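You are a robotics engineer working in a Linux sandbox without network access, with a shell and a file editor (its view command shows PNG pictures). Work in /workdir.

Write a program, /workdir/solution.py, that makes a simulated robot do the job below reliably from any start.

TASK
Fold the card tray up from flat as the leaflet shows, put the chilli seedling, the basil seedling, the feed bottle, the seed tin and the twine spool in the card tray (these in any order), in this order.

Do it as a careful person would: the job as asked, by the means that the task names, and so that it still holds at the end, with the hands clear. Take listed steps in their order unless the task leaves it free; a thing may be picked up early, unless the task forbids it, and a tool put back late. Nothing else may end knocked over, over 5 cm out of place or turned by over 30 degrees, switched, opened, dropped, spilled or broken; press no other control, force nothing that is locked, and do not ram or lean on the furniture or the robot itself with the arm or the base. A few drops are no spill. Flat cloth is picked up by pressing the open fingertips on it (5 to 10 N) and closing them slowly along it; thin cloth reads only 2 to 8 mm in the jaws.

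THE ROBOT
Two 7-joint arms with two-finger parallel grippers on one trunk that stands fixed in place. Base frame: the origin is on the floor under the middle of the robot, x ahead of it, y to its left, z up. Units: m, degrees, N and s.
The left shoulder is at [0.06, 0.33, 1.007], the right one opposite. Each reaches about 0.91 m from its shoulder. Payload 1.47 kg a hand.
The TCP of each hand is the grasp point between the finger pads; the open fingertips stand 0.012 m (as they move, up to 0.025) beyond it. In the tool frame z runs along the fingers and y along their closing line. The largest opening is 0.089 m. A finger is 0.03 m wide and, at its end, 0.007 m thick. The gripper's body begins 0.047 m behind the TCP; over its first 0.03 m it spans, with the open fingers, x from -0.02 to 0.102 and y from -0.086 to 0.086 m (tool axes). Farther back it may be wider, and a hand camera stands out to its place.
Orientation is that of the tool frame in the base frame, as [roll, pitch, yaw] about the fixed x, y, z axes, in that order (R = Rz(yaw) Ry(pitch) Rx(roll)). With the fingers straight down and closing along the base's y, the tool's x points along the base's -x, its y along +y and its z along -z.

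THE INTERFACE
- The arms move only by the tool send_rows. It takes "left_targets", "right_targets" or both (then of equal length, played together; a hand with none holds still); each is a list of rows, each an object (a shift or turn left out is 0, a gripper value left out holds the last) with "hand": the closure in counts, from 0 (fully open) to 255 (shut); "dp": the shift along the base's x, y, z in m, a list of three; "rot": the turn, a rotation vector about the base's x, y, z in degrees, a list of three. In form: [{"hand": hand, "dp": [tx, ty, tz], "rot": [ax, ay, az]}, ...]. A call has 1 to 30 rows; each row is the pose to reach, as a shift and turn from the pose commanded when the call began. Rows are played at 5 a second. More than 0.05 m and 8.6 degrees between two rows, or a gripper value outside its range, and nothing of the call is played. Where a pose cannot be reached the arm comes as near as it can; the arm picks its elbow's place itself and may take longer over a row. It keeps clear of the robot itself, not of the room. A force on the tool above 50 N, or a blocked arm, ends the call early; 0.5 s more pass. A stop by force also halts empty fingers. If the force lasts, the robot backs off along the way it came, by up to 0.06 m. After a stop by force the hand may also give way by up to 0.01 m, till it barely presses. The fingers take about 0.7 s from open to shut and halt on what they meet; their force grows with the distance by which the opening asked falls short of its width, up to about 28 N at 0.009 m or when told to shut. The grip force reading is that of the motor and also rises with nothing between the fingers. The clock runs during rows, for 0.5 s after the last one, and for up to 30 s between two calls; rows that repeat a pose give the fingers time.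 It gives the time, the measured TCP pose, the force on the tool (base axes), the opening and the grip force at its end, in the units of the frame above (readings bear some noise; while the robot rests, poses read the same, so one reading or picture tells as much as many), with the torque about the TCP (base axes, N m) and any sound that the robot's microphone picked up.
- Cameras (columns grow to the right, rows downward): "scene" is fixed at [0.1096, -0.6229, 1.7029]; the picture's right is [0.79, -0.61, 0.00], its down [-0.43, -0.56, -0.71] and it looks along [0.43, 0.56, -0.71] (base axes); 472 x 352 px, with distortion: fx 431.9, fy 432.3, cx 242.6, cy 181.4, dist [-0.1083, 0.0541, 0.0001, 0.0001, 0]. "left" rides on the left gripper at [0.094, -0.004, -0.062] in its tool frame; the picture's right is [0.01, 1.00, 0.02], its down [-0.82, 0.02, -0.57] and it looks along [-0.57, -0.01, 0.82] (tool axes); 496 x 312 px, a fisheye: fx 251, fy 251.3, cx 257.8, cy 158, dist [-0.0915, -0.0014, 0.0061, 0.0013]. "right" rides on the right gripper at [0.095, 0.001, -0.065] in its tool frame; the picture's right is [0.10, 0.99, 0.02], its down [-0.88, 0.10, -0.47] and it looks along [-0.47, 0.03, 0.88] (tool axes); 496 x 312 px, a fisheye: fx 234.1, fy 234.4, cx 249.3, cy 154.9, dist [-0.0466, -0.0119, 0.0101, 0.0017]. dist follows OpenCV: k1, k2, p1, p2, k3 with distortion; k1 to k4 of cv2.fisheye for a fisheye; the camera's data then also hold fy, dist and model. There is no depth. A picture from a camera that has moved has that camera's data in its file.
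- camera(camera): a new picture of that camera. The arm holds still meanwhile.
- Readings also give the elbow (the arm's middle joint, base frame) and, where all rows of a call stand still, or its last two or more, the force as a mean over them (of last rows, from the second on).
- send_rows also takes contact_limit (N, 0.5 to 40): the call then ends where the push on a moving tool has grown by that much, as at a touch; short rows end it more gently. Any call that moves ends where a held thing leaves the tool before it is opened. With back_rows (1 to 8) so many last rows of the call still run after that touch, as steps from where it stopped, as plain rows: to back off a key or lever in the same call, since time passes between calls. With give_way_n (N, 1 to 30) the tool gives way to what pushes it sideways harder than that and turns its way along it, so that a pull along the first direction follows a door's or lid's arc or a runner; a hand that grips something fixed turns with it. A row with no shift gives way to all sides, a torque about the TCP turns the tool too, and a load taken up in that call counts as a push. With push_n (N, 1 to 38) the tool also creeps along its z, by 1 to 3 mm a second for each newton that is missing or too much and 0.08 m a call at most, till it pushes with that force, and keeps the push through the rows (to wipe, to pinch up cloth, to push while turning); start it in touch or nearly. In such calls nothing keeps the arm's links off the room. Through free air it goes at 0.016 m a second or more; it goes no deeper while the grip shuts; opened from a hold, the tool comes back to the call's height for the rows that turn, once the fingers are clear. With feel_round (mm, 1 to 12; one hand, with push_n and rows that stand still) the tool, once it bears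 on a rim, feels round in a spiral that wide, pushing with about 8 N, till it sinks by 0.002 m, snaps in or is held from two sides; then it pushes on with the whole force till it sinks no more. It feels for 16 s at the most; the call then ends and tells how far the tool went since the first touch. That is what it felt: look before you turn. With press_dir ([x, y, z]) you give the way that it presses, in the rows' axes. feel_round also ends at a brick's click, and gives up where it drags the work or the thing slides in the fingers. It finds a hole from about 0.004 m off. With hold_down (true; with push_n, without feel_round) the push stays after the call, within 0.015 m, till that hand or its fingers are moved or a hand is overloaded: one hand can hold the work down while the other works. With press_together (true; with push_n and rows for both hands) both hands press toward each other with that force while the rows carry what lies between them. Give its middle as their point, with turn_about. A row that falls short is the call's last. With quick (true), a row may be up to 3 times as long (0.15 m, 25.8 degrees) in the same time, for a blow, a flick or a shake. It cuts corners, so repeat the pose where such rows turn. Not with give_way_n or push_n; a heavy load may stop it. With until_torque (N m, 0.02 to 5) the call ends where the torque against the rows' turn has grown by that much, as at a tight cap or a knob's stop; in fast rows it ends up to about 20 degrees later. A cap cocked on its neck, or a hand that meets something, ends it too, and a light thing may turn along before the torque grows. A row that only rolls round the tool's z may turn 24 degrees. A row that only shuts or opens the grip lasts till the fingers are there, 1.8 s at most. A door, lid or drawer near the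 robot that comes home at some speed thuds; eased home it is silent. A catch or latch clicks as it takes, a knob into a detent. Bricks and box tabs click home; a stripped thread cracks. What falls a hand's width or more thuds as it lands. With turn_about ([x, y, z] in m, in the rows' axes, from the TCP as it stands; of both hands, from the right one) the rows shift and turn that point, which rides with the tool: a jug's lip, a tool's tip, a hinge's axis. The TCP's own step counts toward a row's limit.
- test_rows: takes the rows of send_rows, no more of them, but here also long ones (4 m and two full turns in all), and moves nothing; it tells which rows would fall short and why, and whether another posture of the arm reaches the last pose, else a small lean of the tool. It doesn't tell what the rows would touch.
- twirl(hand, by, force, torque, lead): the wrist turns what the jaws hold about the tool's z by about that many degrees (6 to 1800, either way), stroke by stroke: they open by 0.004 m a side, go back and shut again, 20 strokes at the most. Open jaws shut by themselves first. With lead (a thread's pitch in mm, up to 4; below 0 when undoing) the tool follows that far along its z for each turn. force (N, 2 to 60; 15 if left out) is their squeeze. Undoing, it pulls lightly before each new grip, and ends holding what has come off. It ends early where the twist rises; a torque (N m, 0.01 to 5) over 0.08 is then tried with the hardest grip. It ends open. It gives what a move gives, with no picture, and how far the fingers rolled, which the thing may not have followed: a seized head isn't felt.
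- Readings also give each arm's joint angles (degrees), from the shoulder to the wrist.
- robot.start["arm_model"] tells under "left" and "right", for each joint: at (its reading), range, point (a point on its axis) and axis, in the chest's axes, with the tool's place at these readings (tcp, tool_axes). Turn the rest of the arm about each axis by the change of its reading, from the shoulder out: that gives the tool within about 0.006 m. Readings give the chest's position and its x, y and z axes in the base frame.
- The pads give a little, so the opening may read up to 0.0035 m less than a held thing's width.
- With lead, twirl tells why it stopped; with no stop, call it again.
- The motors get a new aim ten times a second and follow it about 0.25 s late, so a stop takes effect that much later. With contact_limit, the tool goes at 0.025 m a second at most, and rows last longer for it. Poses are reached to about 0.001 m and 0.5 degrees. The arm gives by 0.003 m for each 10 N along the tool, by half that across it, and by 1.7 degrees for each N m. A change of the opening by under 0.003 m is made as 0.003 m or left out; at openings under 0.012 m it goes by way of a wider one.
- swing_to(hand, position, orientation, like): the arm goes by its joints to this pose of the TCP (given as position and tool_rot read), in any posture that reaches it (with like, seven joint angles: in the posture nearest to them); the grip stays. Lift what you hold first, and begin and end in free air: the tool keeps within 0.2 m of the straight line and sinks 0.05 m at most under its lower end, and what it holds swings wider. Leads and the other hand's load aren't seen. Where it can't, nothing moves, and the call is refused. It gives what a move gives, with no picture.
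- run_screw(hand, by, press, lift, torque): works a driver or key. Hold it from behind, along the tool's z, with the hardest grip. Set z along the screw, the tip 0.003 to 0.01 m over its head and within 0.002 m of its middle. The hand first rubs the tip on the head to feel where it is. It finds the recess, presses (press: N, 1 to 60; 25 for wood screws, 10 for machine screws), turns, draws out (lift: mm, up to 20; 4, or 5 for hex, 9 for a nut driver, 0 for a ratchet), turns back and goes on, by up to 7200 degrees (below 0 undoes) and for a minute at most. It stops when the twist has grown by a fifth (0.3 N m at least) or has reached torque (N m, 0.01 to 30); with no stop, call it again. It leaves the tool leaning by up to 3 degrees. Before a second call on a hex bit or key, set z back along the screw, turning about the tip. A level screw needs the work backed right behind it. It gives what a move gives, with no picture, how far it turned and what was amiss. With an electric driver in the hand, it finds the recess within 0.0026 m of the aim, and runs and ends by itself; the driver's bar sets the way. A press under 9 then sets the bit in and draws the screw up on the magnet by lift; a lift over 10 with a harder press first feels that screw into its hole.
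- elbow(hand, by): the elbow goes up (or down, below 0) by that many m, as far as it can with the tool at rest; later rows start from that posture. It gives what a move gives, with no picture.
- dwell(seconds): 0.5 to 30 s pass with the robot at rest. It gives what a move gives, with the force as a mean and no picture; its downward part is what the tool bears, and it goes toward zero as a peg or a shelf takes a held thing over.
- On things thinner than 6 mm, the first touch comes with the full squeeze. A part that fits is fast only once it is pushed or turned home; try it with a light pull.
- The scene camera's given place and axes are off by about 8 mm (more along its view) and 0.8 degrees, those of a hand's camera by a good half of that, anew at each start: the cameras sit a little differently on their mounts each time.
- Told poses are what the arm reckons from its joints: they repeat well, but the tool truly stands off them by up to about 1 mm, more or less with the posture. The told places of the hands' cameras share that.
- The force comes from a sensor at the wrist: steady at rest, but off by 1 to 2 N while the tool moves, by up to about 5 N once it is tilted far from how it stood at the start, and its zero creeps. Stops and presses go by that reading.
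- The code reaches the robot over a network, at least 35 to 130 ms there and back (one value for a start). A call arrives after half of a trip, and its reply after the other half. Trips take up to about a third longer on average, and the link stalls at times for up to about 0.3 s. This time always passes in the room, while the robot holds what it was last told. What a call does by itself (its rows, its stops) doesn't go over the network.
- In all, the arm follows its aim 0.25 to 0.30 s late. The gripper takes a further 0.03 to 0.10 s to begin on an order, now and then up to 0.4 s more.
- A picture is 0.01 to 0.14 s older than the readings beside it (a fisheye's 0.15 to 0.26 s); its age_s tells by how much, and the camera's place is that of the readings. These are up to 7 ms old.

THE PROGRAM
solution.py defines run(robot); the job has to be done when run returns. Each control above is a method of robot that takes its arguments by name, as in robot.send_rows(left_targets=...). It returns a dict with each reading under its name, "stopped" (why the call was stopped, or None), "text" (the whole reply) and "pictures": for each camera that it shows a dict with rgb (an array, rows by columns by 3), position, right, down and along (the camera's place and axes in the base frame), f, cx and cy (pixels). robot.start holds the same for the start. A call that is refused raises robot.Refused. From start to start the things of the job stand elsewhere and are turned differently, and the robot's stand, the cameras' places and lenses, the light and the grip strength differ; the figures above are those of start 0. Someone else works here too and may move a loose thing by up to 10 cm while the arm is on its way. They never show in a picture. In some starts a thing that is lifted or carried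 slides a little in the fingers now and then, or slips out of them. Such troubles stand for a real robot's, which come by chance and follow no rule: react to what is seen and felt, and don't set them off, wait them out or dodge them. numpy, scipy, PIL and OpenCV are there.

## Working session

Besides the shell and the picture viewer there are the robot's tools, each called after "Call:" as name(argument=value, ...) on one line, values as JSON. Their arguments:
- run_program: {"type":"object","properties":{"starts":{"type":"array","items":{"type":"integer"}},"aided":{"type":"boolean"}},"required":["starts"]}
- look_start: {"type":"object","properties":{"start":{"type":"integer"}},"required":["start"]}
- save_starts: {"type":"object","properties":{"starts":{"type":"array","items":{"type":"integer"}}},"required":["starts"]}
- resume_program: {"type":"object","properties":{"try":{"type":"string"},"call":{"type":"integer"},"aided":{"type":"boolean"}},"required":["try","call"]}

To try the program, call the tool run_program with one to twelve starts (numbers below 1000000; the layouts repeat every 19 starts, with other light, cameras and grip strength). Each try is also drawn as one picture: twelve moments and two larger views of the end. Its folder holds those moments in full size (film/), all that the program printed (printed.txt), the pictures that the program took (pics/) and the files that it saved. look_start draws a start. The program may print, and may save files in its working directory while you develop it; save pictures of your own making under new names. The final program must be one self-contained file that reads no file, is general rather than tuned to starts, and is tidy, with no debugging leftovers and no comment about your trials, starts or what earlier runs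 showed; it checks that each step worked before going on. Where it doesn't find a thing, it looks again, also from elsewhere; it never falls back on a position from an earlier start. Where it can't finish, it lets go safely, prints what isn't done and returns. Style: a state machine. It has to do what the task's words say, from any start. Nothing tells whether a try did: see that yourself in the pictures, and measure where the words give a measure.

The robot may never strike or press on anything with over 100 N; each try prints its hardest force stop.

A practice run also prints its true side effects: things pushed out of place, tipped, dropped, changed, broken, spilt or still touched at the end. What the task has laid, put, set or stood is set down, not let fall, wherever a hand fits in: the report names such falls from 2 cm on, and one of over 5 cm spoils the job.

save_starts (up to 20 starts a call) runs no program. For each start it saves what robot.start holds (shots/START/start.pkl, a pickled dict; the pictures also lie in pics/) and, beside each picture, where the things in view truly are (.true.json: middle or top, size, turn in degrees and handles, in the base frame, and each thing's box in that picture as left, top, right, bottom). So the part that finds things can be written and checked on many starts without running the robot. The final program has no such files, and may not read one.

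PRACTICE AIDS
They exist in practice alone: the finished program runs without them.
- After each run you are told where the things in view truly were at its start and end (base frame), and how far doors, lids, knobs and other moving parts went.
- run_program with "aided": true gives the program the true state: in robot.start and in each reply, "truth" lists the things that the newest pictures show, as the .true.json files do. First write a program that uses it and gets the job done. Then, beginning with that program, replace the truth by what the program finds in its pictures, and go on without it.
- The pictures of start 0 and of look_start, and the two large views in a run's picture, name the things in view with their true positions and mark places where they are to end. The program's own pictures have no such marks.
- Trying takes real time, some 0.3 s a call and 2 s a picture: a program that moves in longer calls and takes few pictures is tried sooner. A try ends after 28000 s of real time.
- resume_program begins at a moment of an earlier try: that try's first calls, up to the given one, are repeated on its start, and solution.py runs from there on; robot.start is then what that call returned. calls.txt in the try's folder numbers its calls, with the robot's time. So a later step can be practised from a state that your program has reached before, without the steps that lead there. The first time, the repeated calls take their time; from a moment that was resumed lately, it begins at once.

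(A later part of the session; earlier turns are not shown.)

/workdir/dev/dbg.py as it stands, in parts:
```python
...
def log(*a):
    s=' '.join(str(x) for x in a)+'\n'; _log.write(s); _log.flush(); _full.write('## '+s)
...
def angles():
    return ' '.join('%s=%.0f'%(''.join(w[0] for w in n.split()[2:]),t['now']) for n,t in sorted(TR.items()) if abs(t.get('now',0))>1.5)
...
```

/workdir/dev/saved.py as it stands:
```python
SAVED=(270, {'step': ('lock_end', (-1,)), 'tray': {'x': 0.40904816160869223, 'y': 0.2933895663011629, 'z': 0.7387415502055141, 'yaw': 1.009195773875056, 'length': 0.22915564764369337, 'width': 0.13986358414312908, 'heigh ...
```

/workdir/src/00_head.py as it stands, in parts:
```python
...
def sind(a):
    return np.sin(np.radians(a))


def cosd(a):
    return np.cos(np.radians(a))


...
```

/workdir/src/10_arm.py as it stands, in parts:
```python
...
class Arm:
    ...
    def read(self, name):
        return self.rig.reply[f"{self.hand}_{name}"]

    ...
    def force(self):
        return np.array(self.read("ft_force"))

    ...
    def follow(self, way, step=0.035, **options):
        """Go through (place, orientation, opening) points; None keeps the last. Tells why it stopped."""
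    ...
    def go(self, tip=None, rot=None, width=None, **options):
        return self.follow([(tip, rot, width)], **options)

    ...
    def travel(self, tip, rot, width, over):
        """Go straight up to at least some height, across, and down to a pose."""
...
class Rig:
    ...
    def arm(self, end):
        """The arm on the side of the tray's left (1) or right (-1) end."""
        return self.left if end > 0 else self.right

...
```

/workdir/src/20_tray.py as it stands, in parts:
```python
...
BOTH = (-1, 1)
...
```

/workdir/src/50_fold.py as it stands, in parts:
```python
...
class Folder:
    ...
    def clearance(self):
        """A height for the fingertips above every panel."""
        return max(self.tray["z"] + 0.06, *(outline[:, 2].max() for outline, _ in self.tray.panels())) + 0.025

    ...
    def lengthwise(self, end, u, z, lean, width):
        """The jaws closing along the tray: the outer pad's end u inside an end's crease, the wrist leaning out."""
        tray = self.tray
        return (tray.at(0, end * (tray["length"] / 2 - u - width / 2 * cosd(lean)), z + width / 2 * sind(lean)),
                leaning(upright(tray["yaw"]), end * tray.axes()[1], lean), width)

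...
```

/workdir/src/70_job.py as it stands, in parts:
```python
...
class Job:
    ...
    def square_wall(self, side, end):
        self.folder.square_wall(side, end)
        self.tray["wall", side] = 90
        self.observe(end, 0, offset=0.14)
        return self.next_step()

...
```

Call:
resume_program(try="036_start13", call=270, aided=true)

```text
start 13: the program ran to its end; ended at 602 s after 18 calls; force stops 0; side effects: order tray is still touched; order tray right roll is still touched; picture: runs/043_start13/film.png
truly, at the start (base frame, m): card tray middle [0.363, 0.24, 0.74], turned -112.0 degrees; chilli seedling middle [0.363, -0.068, 0.783], turned 40.0 degrees; card tray inside top [0.367, 0.238, 0.742], turned -112.0 degrees; basil seedling middle [0.4, -0.149, 0.783], turned 53.0 degrees; feed bottle middle [0.537, -0.066, 0.785], turned -114.0 degrees; seed tin middle [0.442, -0.082, 0.767], turned 41.0 degrees; twine spool middle [0.495, -0.152, 0.77], turned -29.0 degrees; parts board middle [0.448, -0.109, 0.743], turned -88.0 degrees; card tray back wall middle [0.454, 0.203, 0.74], turned to 0.0 degrees (shut 90.0, open 0.0); card tray left back ear middle [0.507, 0.335, 0.74], turned to 0.0 degrees (shut 90.0, open 0.0); card tray left outer wall middle [0.418, 0.372, 0.74], turned to 0.0 degrees (shut 90.0, open 0.0); card tray left wall top middle [0.43, 0.401, 0.74], turned to 0.0 degrees (shut 90.0, open 0.0); card tray front wall middle [0.273, 0.278, 0.74], turned to 0.0 degrees (shut 90.0, open 0.0); card tray right back ear middle [0.398, 0.072, 0.74], turned to 0.0 degrees (shut 90.0, open 0.0); card tray right outer wall middle [0.309, 0.108, 0.74], turned to 0.0 degrees (shut 90.0, open 0.0);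 card tray left inner wall middle [0.441, 0.429, 0.74], turned to 0.0 degrees (shut 90.0, open 0.0)
truly, at the end (base frame, m): card tray middle [0.409, 0.293, 0.74], turned -89.0 degrees; chilli seedling middle [0.363, -0.068, 0.783], turned 40.0 degrees; card tray inside top [0.413, 0.293, 0.742], turned -89.0 degrees; card tray right wall top middle [0.411, 0.183, 0.798], turned to 59.4 degrees (shut 90.0, open 0.0); card tray right outer wall middle [0.411, 0.179, 0.768], turned to 91.1 degrees (shut 90.0, open 0.0); card tray right inner wall middle [0.41, 0.211, 0.787], turned to 55.5 degrees (shut 90.0, open 0.0); card tray left back ear middle [0.447, 0.403, 0.768], turned to 94.2 degrees (shut 90.0, open 0.0); card tray left front ear middle [0.366, 0.401, 0.769], turned to 94.4 degrees (shut 90.0, open 0.0); card tray right back ear middle [0.452, 0.193, 0.768], turned to 107.9 degrees (shut 90.0, open 0.0); card tray left outer wall middle [0.406, 0.436, 0.74], turned to 0.1 degrees (shut 90.0, open 0.0); card tray back wall middle [0.48, 0.295, 0.768], turned to 87.4 degrees (shut 90.0, open 0.0); card tray front wall middle [0.337, 0.292, 0.768], turned to 87.0 degrees (shut 90.0, open 0.0); card tray left wall top middle [0.405, 0.467, 0.74], turned to -0.0 degrees (shut 90.0, open 0.0); card tray left inner wall middle [0.405, 0.498, 0.74], turned to 0.0 degrees (shut 90.0, open 0.0); parts board middle [0.448, -0.109, 0.743], turned -88.0 degrees; leaflet middle [0.735, 0.202, 0.871], turned -84.0 degrees
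truly, parts that move: card tray back wall turns from 90 (shut) to 0 (open) degrees: 0 at the start, 0 to 91.4 on the way, 87.4 at the end; card tray left back ear turns from 90 (shut) to 0 (open) degrees: 0 at the start, 0 to 94.2 on the way, 94.2 at the end; card tray left outer wall turns from 90 (shut) to 0 (open) degrees: 0 at the start, 0 to 0.1 on the way, 0.1 at the end; card tray left wall top turns from 90 (shut) to 0 (open) degrees: 0 at the start, 0 to 0 on the way, -0 at the end; card tray front wall turns from 90 (shut) to 0 (open) degrees: 0 at the start, 0 to 91.4 on the way, 87 at the end; card tray right back ear turns from 90 (shut) to 0 (open) degrees: 0 at the start, 0 to 107.9 on the way, 107.9 at the end; card tray right outer wall turns from 90 (shut) to 0 (open) degrees: 0 at the start, 0 to 91.1 on the way, 91.1 at the end; card tray left inner wall turns from 90 (shut) to 0 (open) degrees: 0 at the start, 0 to 0 on the way, 0 at the end
```

```bash
cd /workdir && dev/LL
```

```text
12:31
[278] up F [ 0.9 -1.5  0.8] w 0.0304 g 0.9 bw=88 fw=87 rbe=90 riw=64 row=88 rwt=36
[279] 0.004 F [ 0.6 -0.9  1.4] w 0.0132 g 3.0 bw=88 fw=87 rbe=90 riw=74 row=89 rwt=38
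[280] 0.008 F [ 0.3 -1.4  6.1] w 0.0137 g 3.4 bw=88 fw=87 rbe=90 riw=74 row=89 rwt=39
[281] 0.012 F [-0.8 -1.2  9.6] w 0.0145 g 4.9 bw=88 fw=87 rbe=90 riw=78 row=90 rwt=45
[282] 0.016 F [-1.6 -1.3 12.8] w 0.0147 g 5.9 bw=88 fw=87 rbe=90 riw=84 row=90 rwt=56
[283] (0.003, 0.013) F [ 0.6 -1.5 -0.3] w 0.0137 g 3.3 bw=88 fw=87 rbe=90 riw=75 row=88 rwt=39
[284] (0.0, 0.008) F [ 0.8 -1.4  1.4] w 0.0092 g 3.2 bw=88 fw=87 rbe=90 riw=68 row=88 rwt=36
  [285] right ['stopped in row 2 (right hand): the held thing left the tool
[285] (-0.003, 0.0) F [ 1.  -1.2  0.8] w 0.0 g 0.8 bw=88 fw=87 rbe=90 riw=64 row=90 rwt=40
[286] (0.005, 0.001) F [-3.  -9.   9.9] w 0.0 g 16.2 bw=88 fw=87 rbe=98 riw=64 row=91 rwt=51
[287] (0.007, -0.002) F [ -4.6 -12.5  14.8] w 0.0 g 16.2 bw=87 fw=87 rbe=107 riw=62 row=91 rwt=55
[288] (0.009, -0.005) F [ -7.4 -18.   21.2] w 0.0 g 16.3 bw=87 fw=87 rbe=108 riw=56 row=91 rwt=59
```

```bash
cd /workdir; cat > dev/x1.py <<'EOF'
def trial(j):
    f=j.folder; end=-1; arm=j.rig.arm(end); h=j.tray['height']
    def outer(u,z,lean,width): return f.lengthwise(end,u,z,lean,width)
    def inner(u,z,lean,width): return outer(u-width*cosd(lean),z-width*sind(lean),lean,width)
    def s(tag): log('[%d]'%NC[0],tag,'F',arm.force(),'w',arm.read('width'),'g',arm.read('finger_force'),' '.join(a for a in angles().split() if a[0]!='l'))
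    for side in BOTH: f.square_wall(side,end)
    arm.travel(*outer(-0.115, 0.014, 40, 0.07), f.clearance()+0.03)
    arm.follow([outer(-0.06, 0.018, 40, 0.07), outer(-0.002, h - 0.015, 40, 0.07), outer(-0.002, h - 0.012, 40, 0.03)], step=0.008); s('up')
    for p in ((0.008,h+0.005,35,0.013),(0.007,h+0.005,15,0),(0.007,h+0.003,0,0),(0.008,h-0.005,0,0),(0.009,h-0.011,0,0),(0.010,h-0.002,10,0.012),(0.015,h-0.004,25,0.024)):
        arm.follow([inner(*p)],step=0.004); s(p)
    for p in (outer(-0.002,h-0.02,12,0.024),outer(-0.002,h-0.028,0,0.024)):
        arm.follow([p],step=0.004); s('dn')
    arm.follow([outer(-0.002,z,0,width) for z,width in ((h-0.028,0.04),(0.011,0.04),(0.011,0.026),(0.016,0.01))],step=0.004)
    arm.go(width=0); s('sq')
    arm.follow([(None, None, 0.03), outer(-0.012, h + 0.03, 0, 0.03)], step=0.015); s('off')
EOF
dev/mk dev/saved.py dev/j.py dev/x1.py
```

```text
(no output)
```

Call:
resume_program(try="036_start13", call=270, aided=true)

```text
start 13: the program ran to its end; ended at 622 s after 21 calls; force stops 1, the hardest at 50 N; side effects: order tray is still touched; picture: runs/044_start13/film.png
truly, at the start (base frame, m): card tray middle [0.363, 0.24, 0.74], turned -112.0 degrees; chilli seedling middle [0.363, -0.068, 0.783], turned 40.0 degrees; card tray inside top [0.367, 0.238, 0.742], turned -112.0 degrees; basil seedling middle [0.4, -0.149, 0.783], turned 53.0 degrees; feed bottle middle [0.537, -0.066, 0.785], turned -114.0 degrees; seed tin middle [0.442, -0.082, 0.767], turned 41.0 degrees; twine spool middle [0.495, -0.152, 0.77], turned -29.0 degrees; parts board middle [0.448, -0.109, 0.743], turned -88.0 degrees; card tray back wall middle [0.454, 0.203, 0.74], turned to 0.0 degrees (shut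 90.0, open 0.0); card tray left back ear middle [0.507, 0.335, 0.74], turned to 0.0 degrees (shut 90.0, open 0.0); card tray left outer wall middle [0.418, 0.372, 0.74], turned to 0.0 degrees (shut 90.0, open 0.0); card tray left wall top middle [0.43, 0.401, 0.74], turned to 0.0 degrees (shut 90.0, open 0.0); card tray front wall middle [0.273, 0.278, 0.74], turned to 0.0 degrees (shut 90.0, open 0.0); card tray right back ear middle [0.398, 0.072, 0.74], turned to 0.0 degrees (shut 90.0, open 0.0); card tray right outer wall middle [0.309, 0.108, 0.74], turned to 0.0 degrees (shut 90.0, open 0.0); card tray left inner wall middle [0.441, 0.429, 0.74], turned to 0.0 degrees (shut 90.0, open 0.0)
truly, at the end (base frame, m): card tray middle [0.406, 0.297, 0.74], turned -89.0 degrees; chilli seedling middle [0.363, -0.068, 0.783], turned 40.0 degrees; card tray inside top [0.41, 0.297, 0.742], turned -89.0 degrees; basil seedling middle [0.4, -0.149, 0.783], turned 53.0 degrees; seed tin middle [0.442, -0.082, 0.767], turned 41.0 degrees; card tray right wall top middle [0.407, 0.185, 0.797], turned to 71.0 degrees (shut 90.0, open 0.0); card tray left back ear middle [0.444, 0.406, 0.768], turned to 94.0 degrees (shut 90.0, open 0.0); card tray left front ear middle [0.364, 0.405, 0.768], turned to 94.2 degrees (shut 90.0, open 0.0); card tray right inner wall middle [0.407, 0.189, 0.771], turned to 107.9 degrees (shut 90.0, open 0.0); card tray right outer wall middle [0.407, 0.182, 0.768], turned to 89.8 degrees (shut 90.0, open 0.0); card tray back wall middle [0.477, 0.298, 0.768], turned to 88.1 degrees (shut 90.0, open 0.0); card tray right back ear middle [0.447, 0.186, 0.768], turned to 89.6 degrees (shut 90.0, open 0.0); card tray front wall middle [0.335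, 0.296, 0.768], turned to 87.2 degrees (shut 90.0, open 0.0); card tray left outer wall middle [0.404, 0.439, 0.74], turned to 0.2 degrees (shut 90.0, open 0.0); card tray left wall top middle [0.404, 0.471, 0.74], turned to -0.0 degrees (shut 90.0, open 0.0); card tray left inner wall middle [0.403, 0.502, 0.741], turned to 0.0 degrees (shut 90.0, open 0.0)
truly, parts that move: card tray back wall turns from 90 (shut) to 0 (open) degrees: 0 at the start, 0 to 91.4 on the way, 88.1 at the end; card tray left back ear turns from 90 (shut) to 0 (open) degrees: 0 at the start, 0 to 94.2 on the way, 94 at the end; card tray left outer wall turns from 90 (shut) to 0 (open) degrees: 0 at the start, 0 to 0.2 on the way, 0.2 at the end; card tray left wall top turns from 90 (shut) to 0 (open) degrees: 0 at the start, 0 to 0 on the way, -0 at the end; card tray front wall turns from 90 (shut) to 0 (open) degrees: 0 at the start, 0 to 91.4 on the way, 87.2 at the end; card tray right back ear turns from 90 (shut) to 0 (open) degrees: 0 at the start, 0 to 97.8 on the way, 89.6 at the end; card tray right outer wall turns from 90 (shut) to 0 (open) degrees: 0 at the start, 0 to 90.8 on the way, 89.8 at the end; card tray left inner wall turns from 90 (shut) to 0 (open) degrees: 0 at the start, 0 to 0 on the way, 0 at the end
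```

```bash
cd /workdir && dev/LL
```

```text
12:33
[278] up F [ 0.8 -1.5  0.7] w 0.0296 g 0.9 bw=88 fw=87 rbe=90 riw=64 row=89 rwt=36
[279] (0.008, 0.06104804639428943, 35, 0.013) F [-0.4 -1.2 -0.1] w 0.0132 g 2.8 bw=88 fw=87 rbe=90 riw=73 row=89 rwt=39
[280] (0.007, 0.06104804639428943, 15, 0) F [-1.1 -5.6 -1.6] w 0.0092 g 19.5 bw=88 fw=87 rbe=90 riw=107 row=90 rwt=41
[281] (0.007, 0.059048046394289434, 0, 0) F [-1.3 -4.3  6. ] w 0.0021 g 2.1 bw=88 fw=87 rbe=92 riw=73 row=90 rwt=47
[282] (0.008, 0.051048046394289434, 0, 0) F [-3.8 -8.7 13.7] w 0.0 g 22.8 bw=88 fw=87 rbe=98 riw=63 row=91 rwt=74
  [283] right ['stopped in row 2 (right hand): the held thing left the tool
[283] (0.009, 0.04504804639428943, 0, 0) F [-0.9 -2.4  4.2] w 0.0 g 22.4 bw=88 fw=87 rbe=92 riw=60 row=90 rwt=69
[284] (0.01, 0.05404804639428943, 10, 0.012) F [ 2.3 -1.7  6.4] w 0.0132 g 0.1 bw=88 fw=87 rbe=90 riw=59 row=88 rwt=74
[285] (0.015, 0.052048046394289435, 25, 0.024) F [ 1.6 -0.7  5.5] w 0.0265 g 1.2 bw=88 fw=87 rbe=90 riw=67 row=89 rwt=67
[286] dn F [-0.8 -6.7  8.5] w 0.0275 g 4.6 bw=88 fw=87 rbe=91 riw=76 row=90 rwt=74
  [287] right ['stopped in row 3 (left hand): the force on the tool passed its limit at 50 N (the readings are from after the stop)
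[287] dn F [1.9 0.3 3.4] w 0.0288 g 9.8 bw=88 fw=87 rbe=90 riw=94 row=90 rwt=73
[289] sq F [-0.5  1.5  2.9] w 0.034 g 14.8 bw=88 fw=87 rbe=90 riw=110 row=90 rwt=70
  [290] right ['stopped in row 6 (right hand): the held thing left the tool
[291] off F [ 0.4 -0.1  0.1] w 0.0296 g 0.0 bw=88 fw=87 rbe=90 riw=108 row=90 rwt=71
```

```bash
cd /workdir && wc -l src/*.py && cat src/00_head.py src/10_arm.py src/20_tray.py
```

```text
   64 src/00_head.py
  219 src/10_arm.py
   74 src/20_tray.py
  237 src/30_view.py
   87 src/35_things.py
   28 src/40_eyes.py
  220 src/50_fold.py
  142 src/60_pack.py
  348 src/70_job.py
 1419 total
"""Fold a roll-end card tray from its flat blank and pack five small things into it."""
import collections
import contextlib
import copy
import enum
import itertools
import math
import re

import cv2
import numpy as np
from scipy import ndimage, optimize
from scipy.spatial.transform import Rotation

X, Y, Z = np.eye(3)
HANDS = ("left", "right")


class Trouble(Exception):
    """A step did not come out as it should."""


def sind(a):
    return np.sin(np.radians(a))


def cosd(a):
    return np.cos(np.radians(a))


def unit(v):
    v = np.asarray(v, float)
    return v / np.linalg.norm(v)


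def apart(a, b):
    """The level distance between two places."""
    return math.hypot(a[0] - b[0], a[1] - b[1])


def turn(axis, degrees):
    return Rotation.from_rotvec(unit(axis) * math.radians(degrees)).as_matrix()


def turn_between(a, b):
    """The rotation vector, in degrees, that takes orientation a to b."""
    return np.degrees(Rotation.from_matrix(b @ a.T).as_rotvec())


def upright(azimuth):
    """Fingers straight down, the hand's camera toward this compass angle."""
    x = np.array([cosd(azimuth), sind(azimuth), 0.0])
    return np.column_stack([x, np.cross(-Z, x), -Z])


def azimuth_of(rot):
    return math.degrees(math.atan2(rot[1, 0], rot[0, 0]))


def leaning(rot, toward, degrees):
    """The orientation with the wrist tipped toward a level direction."""
    return turn(np.cross(Z, toward), degrees) @ rot


# ---------------------------------------------------------------- arms

OPEN = 0.089
FINGER_HALF_WIDTH = 0.015
FINGER_END = 0.006
JOINT_STIFFNESS = np.array([1500, 1500, 1000, 1000, 1000, 800, 800])  # N m per radian


def tip_length(width):
    """How far the fingertips stand beyond the TCP: they swing on 55 mm links."""
    return math.sqrt(0.055 ** 2 - (width / 2 - 0.009) ** 2) - 0.0293


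class Kinematics:
    """One arm's joint model, to judge reach and to pick elbow-up postures."""

    def __init__(self, start, hand):
        model, chest = start["arm_model"][hand], np.array(start["chest position"])
        self.at, self.range = np.radians(model["at"]), np.radians(model["range"])
        self.points = np.array(model["point"]) + chest
        self.axes = np.array([unit(a) for a in model["axis"]])
        self.cross = [np.cross(np.eye(3), a) for a in self.axes]
        self.tcp, self.rot = np.array(model["tcp"]) + chest, np.array(model["tool_axes"]).T
        self.shoulder = self.points[0]

    def forward(self, q):
        rot, shift, points, axes = np.eye(3), np.zeros(3), [], []
        for point, axis, k, d in zip(self.points, self.axes, self.cross, q - self.at):
            points.append(rot @ point + shift)
            axes.append(rot @ axis)
            step = np.eye(3) + math.sin(d) * k + (1 - math.cos(d)) * k @ k
            shift, rot = shift + rot @ (point - step @ point), rot @ step
        return rot @ self.tcp + shift, rot @ self.rot, np.array(points), np.array(axes)

    def posture(self, pos, rot):
        """Joint angles in degrees for this pose, or None where it is out of reach."""
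        wrist = pos - 0.25 * rot[:, 2] - self.shoulder
        q = np.array([self.axes[0, 2] * math.atan2(wrist[1], wrist[0]), 0.3, 0, 1.5, 0, 1.2, 0])
        centring = np.array([0, 0, 0.3, 0, 0.1, 0, 0])
        for i in range(45):
            at, at_rot, points, axes = self.forward(q)
            error = np.r_[pos - at, 0.3 * np.radians(turn_between(at_rot, rot))]
            jac = np.vstack([np.cross(axes, at - points).T, 0.3 * axes.T])
            inverse = jac.T @ np.linalg.inv(jac @ jac.T + 4e-4 * np.eye(6))
            dq = inverse @ error
            if i < 32:
                dq -= (np.eye(7) - inverse @ jac) @ (centring * q)
            q = q + dq / max(1, np.abs(dq).max() / 0.4)
            q[6] = (q[6] + math.pi) % (2 * math.pi) - math.pi
            q[:6] = np.clip(q[:6], self.range[:6, 0] + 0.03, self.range[:6, 1] - 0.03)
        return np.degrees(q) if np.linalg.norm(error) < 5e-4 else None

    def reaches(self, pos, rot, spare=0.02):
        return self.posture(pos + spare * unit((pos - self.shoulder) * [1, 1, 0]), rot) is not None


class Arm:
    """One arm. Its places are those of the point midway between the fingertips' ends."""

    def __init__(self, rig, hand):
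        self.rig, self.hand = rig, hand
        self.end = 1 if hand == "left" else -1
        self.model = Kinematics(rig.robot.start, hand)
        self.opening = self.read("width")
        self.aim = self.tcp()
        self.crept = self.carrying = False
        self.most_give = 0.029  # an arm that lags much farther behind its aim counts as blocked

    def read(self, name):
        return self.rig.reply[f"{self.hand}_{name}"]

    def tcp(self):
        rot = Rotation.from_euler("xyz", self.read("tool_rot"), degrees=True).as_matrix()
        return np.array(self.read("position")), rot

    def force(self):
        return np.array(self.read("ft_force"))

    def tip(self):
        pos, rot = self.tcp()
        return pos + rot[:, 2] * tip_length(self.read("width"))

    def aimed_tip(self):
        return self.aim[0] + self.aim[1][:, 2] * tip_length(self.opening)

    def give(self, force):
        """How far the fingertips yield to a force: aiming that far beyond a contact exerts it."""
        _, _, points, axes = self.model.forward(np.radians(self.read("joint angles")))
        levers = np.cross(axes, self.tip() - points)
        along = self.tcp()[1][:, 2]
        return levers.T @ (levers @ force / JOINT_STIFFNESS) + 0.00015 * (force + along * (along @ force))

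    def _rows(self, way, step):
        tip, rot, width = self.aimed_tip(), self.aim[1], self.opening
        for to_tip, to_rot, to_width in way:
            to_tip = tip if to_tip is None else np.asarray(to_tip, float)
            to_rot = rot if to_rot is None else to_rot
            to_width = width if to_width is None else float(np.clip(to_width, 0, OPEN))
            spin = turn_between(rot, to_rot)
            count = max(1, math.ceil(np.linalg.norm(to_tip - tip) / step),
                        math.ceil(np.linalg.norm(spin) / 8), math.ceil(abs(to_width - width) / step))
            for part in np.arange(1, count + 1) / count:
                r = Rotation.from_rotvec(np.radians(spin) * part).as_matrix() @ rot
                w = width + (to_width - width) * part
                yield tip + (to_tip - tip) * part - r[:, 2] * tip_length(w), r, w
            tip, rot, width = to_tip, to_rot, to_width

    def follow(self, way, step=0.035, **options):
        """Go through (place, orientation, opening) points; None keeps the last. Tells why it stopped."""
        rows = list(self._rows(way, step))
        while rows:
            played, targets = min(len(rows), 30), []
            for pos, rot, width in rows[:played]:
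                row = {"dp": (pos - self.aim[0]).tolist(), "rot": turn_between(self.aim[1], rot).tolist()}
                if width != self.opening:
                    row["hand"], self.opening = round(255 * (1 - width / OPEN)), width
                targets.append(row)
            reply = self.rig.call("send_rows", **{self.hand + "_targets": targets}, **options)
            self.aim = rows[played - 1][:2]
            if reply["stopped"]:
                slipped = re.search(r"in row (\d+).*left the tool", reply["text"])
                self.aim = self.tcp()
                if self.carrying or not slipped:
                    return reply["stopped"]
                played, self.opening = int(slipped[1]), self.read("width")
            else:
                self._reckon(options.get("press_dir"))
            del rows[:played]
        return None

    def _reckon(self, pressed):
        """Keep track of the aim, which the robot moves by itself while it presses."""
        if pressed:
            creep = (self.tip() - self.give(self.force()) - self.aimed_tip()) @ pressed
            self.aim, self.crept = (self.aim[0] + creep * np.array(pressed), self.aim[1]), True
        elif np.linalg.norm(self.force()) < 1.0 and (self.crept or np.linalg.norm(self.tcp()[0] - self.aim[0]) > 0.002):
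            self.aim, self.crept = self.tcp(), False

    def go(self, tip=None, rot=None, width=None, **options):
        return self.follow([(tip, rot, width)], **options)

    def shift(self, by, **options):
        return self.go(self.aimed_tip() + by, **options)

    def travel(self, tip, rot, width, over):
        """Go straight up to at least some height, across, and down to a pose."""
        self.relax()
        here = self.aimed_tip()
        way = [(np.r_[here[:2], max(here[2], over)], None, None), (np.r_[tip[:2], max(tip[2], over)], rot, width)]
        if abs(azimuth_of(rot) - azimuth_of(self.aim[1])) > 150:
            way.insert(1, ((way[0][0] + way[1][0]) / 2, upright(0), None))
        self.follow(way + [(tip, None, None)] * int(tip[2] < over))

    def swing(self, tip, rot):
        """Go by the joints, through free air, into the elbow-up posture for a pose."""
        pos = tip - rot[:, 2] * tip_length(self.opening)
        like = self.model.posture(pos, rot)
        if like is None:
            raise Trouble(f"the {self.hand} arm cannot reach {np.round(tip, 2)}")
        self.rig.call("swing_to", hand=self.hand, position=pos.tolist(), like=like.tolist(),
                      orientation=Rotation.from_matrix(rot).as_euler("xyz", degrees=True).tolist())
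        self.aim = self.tcp()

    def touch_down(self, depth, force=2.0):
        """Go down gently until the fingers bear on something; gives their height there."""
        if not self.shift(-depth * Z, step=0.002, contact_limit=force):
            raise Trouble(f"the {self.hand} hand felt nothing under it")
        return self.tip()[2]

    def press(self, toward, force, way=(), rest=0, **options):
        """Keep up a push in one direction while following a way and for some rows after it."""
        return self.follow([*way] + [(None, None, None)] * rest, push_n=force, press_dir=toward.tolist(), **options)

    def hold_down(self, force, brace=np.zeros(3)):
        """Press on what lies under the fingers until moved again, and sideways with the brace's share of that force."""
        force = min(force, self.most_give / np.linalg.norm(self.give(brace - Z)))
        for share in (0.8, 1, 1, 1):
            lead = self.give(share * force * (brace - Z) + self.force())
            if self.press(-Z, share * force, [(self.aimed_tip() + lead * [1, 1, 0.6], None, None)],
                          rest=3, step=0.004, hold_down=True):
                self.most_give *= 0.9
                raise Trouble(f"the {self.hand} hand could not hold the tray down")
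            if np.linalg.norm(force * (brace - Z) + self.force()) < (1.0 if brace.any() else 2.0):
                break

    def drag(self, shifts, force):
        """Press on the card under the fingers and slide it over the table."""
        start = self.tip() + self.give(-force * Z)
        lead = self.give(0.38 * force * unit(shifts[-1]))
        self.go(start, step=0.004)
        self.press(-Z, force, [(start + lead + by, None, None) for by in shifts], rest=2, step=0.008)
        self.relax()

    def relax(self):
        """Take the load off the fingers without dragging what they bear on."""
        if np.linalg.norm(self.force()) > 2.5:
            self.go(self.tip(), step=0.008)


class Rig:
    """The robot and its newest readings."""

    def __init__(self, robot):
        self.robot, self.reply = robot, robot.start
        self.clicks = 0
        self.left, self.right = (Arm(self, hand) for hand in HANDS)

    def arm(self, end):
        """The arm on the side of the tray's left (1) or right (-1) end."""
        return self.left if end > 0 else self.right

    def call(self, control, **arguments):
        reply = getattr(self.robot, control)(**arguments)
        if "left_position" in reply:
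            self.reply = reply
        self.clicks += sum(line.count("click") for line in reply["text"].splitlines() if line.startswith("heard"))
        return reply


# ---------------------------------------------------------------- the tray

BOTH = (-1, 1)
CARD = 0.003
TOP_STRIP = 0.007
PLACE = ("x", "y", "yaw")
SIZE = ("length", "width", "height")


class Tray:
    """The tray's place, size and crease angles.

    Its x runs from the front wall (side -1) to the back wall (side 1), its y from the right end (-1)
    to the left end (1), its z up from the table.
    """

    def __init__(self, table):
        self.values = dict(x=0.5, y=0.2, z=table, yaw=0.0, length=0.22, width=0.135, height=0.055)
        self.values.update({(crease, i): 0.0 for crease in ("wall", "outer", "top", "inner") for i in BOTH})
        self.values.update({("ear", side, end): 0.0 for side in BOTH for end in BOTH})

    def __getitem__(self, key):
        return self.values[key]

    def __setitem__(self, key, value):
        self.values[key] = value

    def axes(self):
        c, s = cosd(self["yaw"]), sind(self["yaw"])
        return np.array([[c, s, 0], [-s, c, 0], [0, 0, 1]])

    def at(self, x=0.0, y=0.0, z=0.0):
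        return np.array([self["x"], self["y"], self["z"]]) + np.array([x, y, z]) @ self.axes()

    def local(self, point):
        return self.axes() @ (point - self.at())

    def measures(self):
        """Half the floor's width, half its length, and the walls' height."""
        return self["width"] / 2, self["length"] / 2, self["height"]

    def panels(self):
        """Each panel's outline halfway through the card, and its normal."""
        w, l, h = self.measures()
        plain = [(np.zeros(3), X, Y, [(-w, -l), (w, -l), (w, l), (-w, l)])]
        for side in BOTH:
            root, up = side * w * X, side * cosd(self["wall", side]) * X + sind(self["wall", side]) * Z
            inward, hinge, ear = np.cross(up, side * Y), l - CARD, 0.935 * w
            plain.append((root, Y, up, [(-hinge, 0), (hinge, 0), (hinge, h), (-hinge, h)]))
            for end in BOTH:
                along = end * cosd(self["ear", side, end]) * Y + sind(self["ear", side, end]) * inward
                outline = [(0, 0.003), (ear, 0.003), (ear, 0.64 * h), (0.62 * ear, h - 0.0047), (0, h - 0.0018)]
                plain.append((root + end * hinge * Y, along, up, outline))
        for end in BOTH:
            root, angle = end * l * Y, 0
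            for crease, run, near, far in (("outer", h, w + 0.001, w + 0.001), ("top", TOP_STRIP, w - 0.0026, w - 0.0026),
                                           ("inner", h - 0.0015, w - 0.0026, w - 0.0056)):
                angle += self[crease, end]
                along = end * cosd(angle) * Y + sind(angle) * Z
                plain.append((root, X, along, [(-near, 0), (near, 0), (far, run), (-far, run)]))
                root = root + run * along
        axes, origin = self.axes(), self.at(z=CARD / 2)
        return [(origin + (root + np.array(outline) @ [a, b]) @ axes, np.cross(a, b) @ axes)
                for root, a, b, outline in plain]

    def faces(self, eye):
        """The panels' outlines as an eye sees them: the near face, with the cut edge on top of a raised panel."""
        faces = []
        for outline, normal in self.panels():
            raised = np.minimum((outline[:, 2:] - outline[:, 2].min()) / 0.05, 1)
            faces.append(outline + normal * math.copysign(CARD / 2, normal @ (eye - outline[0])) * (1 - 1.7 * raised ** 2))
        return faces
```

```bash
cd /workdir && cat src/50_fold.py
```

```text
# ---------------------------------------------------------------- folding

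class Folder:
    """The folding strokes. One hand presses the floor down while the other works."""

    def __init__(self, rig, tray):
        self.rig, self.tray = rig, tray

    def clearance(self):
        """A height for the fingertips above every panel."""
        return max(self.tray["z"] + 0.06, *(outline[:, 2].max() for outline, _ in self.tray.panels())) + 0.025

    def hold_place(self):
        """How far from the floor's middle, toward its own end, a hand holds."""
        return self.tray["length"] / 2 - 0.062

    def crosswise(self, end, lean):
        """The jaws closing across the tray, the camera and the wrist's lean toward an end."""
        return leaning(upright(self.tray["yaw"] + 90 * end), end * self.tray.axes()[1], lean)

    def stand_back(self, end):
        place = np.array([0.42, 0.13 + 0.35 * end, self.tray["z"] + 0.2])
        if np.linalg.norm(self.rig.arm(end).tip() - place) > 0.01:
            self.rig.arm(end).travel(place, upright(90 * end), None, place[2])

    def land(self, arm, spot, rot, tolerance=0.004):
        """Bring the shut fingers down on flat card; gives the height of the table under it."""
        above = self.clearance() - self.tray["z"] if self.tray["wall", -1] > 10 else 0.03
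        arm.travel(spot + min(above, 0.07) * Z, rot, 0, self.tray["z"] + 0.14)
        table = arm.touch_down(0.08) - FINGER_HALF_WIDTH * abs(rot[2, 0]) - CARD
        if abs(table - self.tray["z"]) > tolerance:
            raise Trouble(f"the {arm.hand} hand did not come down on flat card")
        return table

    def hold(self, end, side):
        """Press the floor down; with a side, stand back from that long wall and brace against a push on it."""
        arm, tray = self.rig.arm(end), self.tray
        self.land(arm, tray.at(-0.025 * side, end * self.hold_place()), self.crosswise(end, 13))
        arm.hold_down(35 if side else 28, 0.33 * side * tray.axes()[0])

    def holds(self, end, side):
        arm = self.rig.arm(end)
        return arm.force()[2] > 12 and apart(arm.tip(), self.tray.at(-0.025 * side, end * self.hold_place())) < 0.016

    def slide(self, by):
        tray = self.tray
        self.land(self.rig.left, tray.at(), upright(45))
        self.rig.left.drag([1.1 * by], 12)
        tray["x"], tray["y"], _ = tray.at() + by

    def swivel(self, degrees):
        """Turn the tray about the right hand's fingers, by its flat left end."""
        tray = self.tray
        pivot, spot = tray.at(0, -self.hold_place()), tray.at(0, tray["length"] / 2 + 0.075)
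        self.land(self.rig.right, pivot, leaning(upright(-90), -Y, 18))
        self.rig.right.hold_down(6)
        self.land(self.rig.left, spot, upright(90))
        self.rig.left.drag([turn(Z, a) @ (spot - pivot) + pivot - spot for a in np.linspace(0, 1.25 * degrees, 7)[1:]], 15)
        tray["x"], tray["y"], _ = turn(Z, degrees) @ (tray.at() - pivot) + pivot
        tray["yaw"] += degrees

    def lift_edge(self, arm, hinge, out, length, angle, top, force, rot):
        """Raise a panel by the friction of the shut fingers on its free edge.

        A flat panel's edge lies level with the fingers' very end, so it is first flexed once:
        that leaves it a little off the table, where the fingers' side gets a firm purchase on it.
        """
        def edge(a):
            return length * (out * cosd(a) + Z * sind(a))

        def arc(first, last):
            return [(arm.aimed_tip() + edge(a) - edge(first), None, None) for a in np.linspace(first, last, 7)[1:]]

        def carried(first, last, push):
            arm.press(-out, push, arc(first, last))
            return arm.force() @ out > 0.3 * push

        def engage():
            if rise < 0.002:
                if arm.touch_down(0.02) > self.tray["z"] + 0.002:
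                    raise Trouble("the fingers came down on the card")
                arm.press(-Z, 4, [(None, None, None)] * 2 + [(arm.aimed_tip() - 0.009 * out, None, None)], step=0.002)
            else:
                arm.go(beside + rise * Z - 0.008 * out, step=0.003)
            loaded = arm.aimed_tip() + arm.give((arm.force() @ out - force) * out)
            arm.press(-out, force, [(loaded, None, None)], rest=4, step=0.003)

        beside, rise = hinge + out * (length * cosd(angle) + FINGER_END + 0.005), length * sind(angle) - 0.008
        arm.travel(beside + max(rise, 0.006) * Z, rot, 0, self.clearance())
        engage()
        if angle < 4:
            if not carried(0, 22, force):
                return arm.shift(0.04 * Z)
            self.rig.call("dwell", seconds=1)
            carried(22, 11, 0.7 * force)
            arm.go(beside + 0.006 * Z, step=0.002)
            engage()
        middle = min(angle + 22, 44)
        if carried(angle, middle, force) and carried(middle, 46, force):
            arm.follow(arc(46, top))
        return arm.shift(0.03 * Z + 0.025 * out, step=0.008)

    def lift_wall(self, side, force):
        tray = self.tray
        w, _, h = tray.measures()
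        self.lift_edge(self.rig.left, tray.at(side * w, 0.02 - self.hold_place()), side * tray.axes()[0], h,
                       tray["wall", side], 72, force, self.crosswise(1, 0))

    def crease_wall(self, side, top, seconds):
        """Bend a raised long wall far over and keep it there, so that it springs back to upright."""
        arm, tray = self.rig.left, self.tray
        w, _, h = tray.measures()
        y, radius = 0.105 - self.hold_place(), h - 0.01

        def point(x, z):
            return tray.at(side * (w + x), y, z), None, None

        def bent(a):
            return point(radius * cosd(a) + CARD / 2 * sind(a) + FINGER_END, CARD / 2 * (1 - cosd(a)) + radius * sind(a))

        arm.travel(point(h + 0.018, 0.01)[0], self.crosswise(1, 0), 0, self.clearance())
        arm.follow([point(0.011 + h * cosd(a), h * sind(a) - 0.018) for a in range(30, 90, 10)]
                   + [bent(a) for a in np.linspace(90, top, 13)], step=0.012)
        arm.go(bent(top)[0] - arm.give(arm.force()))
        self.rig.call("dwell", seconds=seconds)
        arm.follow([bent(a) for a in np.linspace(top, 90, 7)] + [point(0.04, 0.04)], step=0.012)

    def astride(self, side, end, x, y, z, width):
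        """The jaws astride a long wall: the outer pad x outside the wall and y beyond the ear's crease."""
        w, l, _ = self.tray.measures()
        return self.tray.at(side * (w + x - width / 2), end * (l - CARD + y), z), self.crosswise(end, 8), width

    def crease_ear(self, side, end, seconds):
        """Sweep an ear right round against its wall, so that it springs back to a right angle."""
        arm = self.rig.arm(end)

        def point(x, y, width=0.0, z=0.022):
            return self.astride(side, end, x, y, z, width)

        arm.travel(*point(0.06, 0.036, 0.075), self.clearance())
        arm.follow([point(x, y, 0.042) for x, y in ((0, 0.042), (-0.015, 0.046), (-0.028, 0.04), (-0.04, 0.015), (-0.042, -0.008))]
                   + [point(-0.031, -0.027, 0.03), point(-0.014, -0.032)], step=0.012)
        self.rig.call("dwell", seconds=seconds)
        arm.follow([point(-0.031, -0.027), point(-0.04, -0.01), point(-0.038, 0.024), point(-0.038, 0.024, z=0.08)], step=0.012)

    def square_wall(self, side, end):
        """Set a long wall just short of upright: any farther in, it would catch the inner walls' sides."""
        arm = self.rig.arm(end)

        def point(x, width, z=0.04):
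            return self.astride(side, end, x, -0.027, z, width)

        arm.travel(*point(0.025, 0.04), self.clearance())
        arm.follow([point(0.0045, 0.005), point(0.0045, 0.005)], step=0.004)
        arm.follow([point(0.016, 0.03), point(0.016, 0.03, 0.08)], step=0.01)

    def lengthwise(self, end, u, z, lean, width):
        """The jaws closing along the tray: the outer pad's end u inside an end's crease, the wrist leaning out."""
        tray = self.tray
        return (tray.at(0, end * (tray["length"] / 2 - u - width / 2 * cosd(lean)), z + width / 2 * sind(lean)),
                leaning(upright(tray["yaw"]), end * tray.axes()[1], lean), width)

    def lift_flap(self, end, force):
        """Bend an end's inner wall up a little, so that a finger fits under it."""
        tray = self.tray
        _, l, h = tray.measures()
        self.lift_edge(self.rig.arm(end), tray.at(0, end * (l + h + 0.0015)), end * tray.axes()[1], h + 0.0045,
                       tray["top", end] + tray["inner", end], 52, force, upright(tray["yaw"]))

    def raise_end(self, end):
        """Pinch the lifted inner wall and draw the end wall upright by it."""
        arm, h = self.rig.arm(end), self.tray["height"]
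        outer, inner, depth = h + 0.0015, h + 0.0045, 0.024

        def grip(wall, flap, lean, width):
            return self.lengthwise(end, depth * sind(lean) - outer * cosd(wall) - inner * cosd(flap) - CARD / 2,
                                   outer * sind(wall) + inner * sind(flap) - depth * cosd(lean), lean, width)

        arm.travel(*self.lengthwise(end, 0.003 - outer - inner, 0.006, 30, 0.05), self.clearance())
        arm.follow([grip(3, 32, 30, 0.045), grip(8, 45, 30, 0.035), grip(14, 55, 30, 0.02), grip(18, 60, 30, 0),
                    (None, None, None)], step=0.007)
        if not 0.001 < arm.read("width") < 0.007:
            raise Trouble("the jaws missed the inner wall")
        arm.follow([grip(a, max(a, 60), 90 - max(a, 60), 0) for a in range(24, 91, 6)])
        arm.follow([self.lengthwise(end, -0.055, 0.1, 0, 0.05), self.lengthwise(end, -0.055, 0.14, 0, 0.05)], step=0.01)

    def roll_end(self, end):
        """Wipe the inner wall over the ears and down inside, and squeeze the two walls together."""
        arm, h = self.rig.arm(end), self.tray["height"]

        def outer(u, z, lean, width):
            return self.lengthwise(end, u, z, lean, width)

        def inner(u, z, lean, width):
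            return outer(u - width * cosd(lean), z - width * sind(lean), lean, width)

        wipe = [inner(0.018 * sind(a) - 0.002, h + 0.002 + 0.018 * cosd(a), 25, 0.024) for a in range(0, 111, 22)]
        if self.tray["top", end] + self.tray["inner", end] < 50:
            arm.travel(*inner(-0.11, 0.055, 0, 0), self.clearance())
            arm.follow([inner(-0.055, 0.065, 15, 0), inner(-0.025, h + 0.018, 25, 0)], step=0.01)
        else:
            arm.travel(*outer(-0.115, 0.014, 40, 0.07), self.clearance())
            arm.follow([outer(-0.06, 0.018, 40, 0.07), outer(-0.002, h - 0.015, 40, 0.07), outer(-0.002, h - 0.012, 40, 0.03)], step=0.008)
            wipe[:5] = [outer(-0.002, h - 0.004, 40, 0.013), outer(-0.002, h - 0.015, 40, 0.013)] + [(None, None, None)] * 5
        arm.follow(wipe + [outer(-0.002, h - 0.02, 12, 0.024), outer(-0.002, h - 0.028, 0, 0.024)], step=0.004)
        arm.follow([outer(-0.002, z, 0, width) for z, width in ((h - 0.028, 0.04), (0.011, 0.04), (0.011, 0.026), (0.016, 0.01))],
                   step=0.004)
        arm.go(width=0)
        arm.follow([(None, None, 0.03), outer(-0.012, h + 0.03, 0, 0.03)], step=0.015)

    def lock_end(self, end):
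        """Press on an end wall's top to drive its tabs home."""
        arm, h = self.rig.arm(end), self.tray["height"]
        arm.travel(*self.lengthwise(end, 0.005, h + 0.014, 0, 0), self.clearance())
        arm.touch_down(0.02)
        for force in (12, 23):
            arm.go(arm.tip() + arm.give(-force * Z), step=0.003)
        arm.relax()
```

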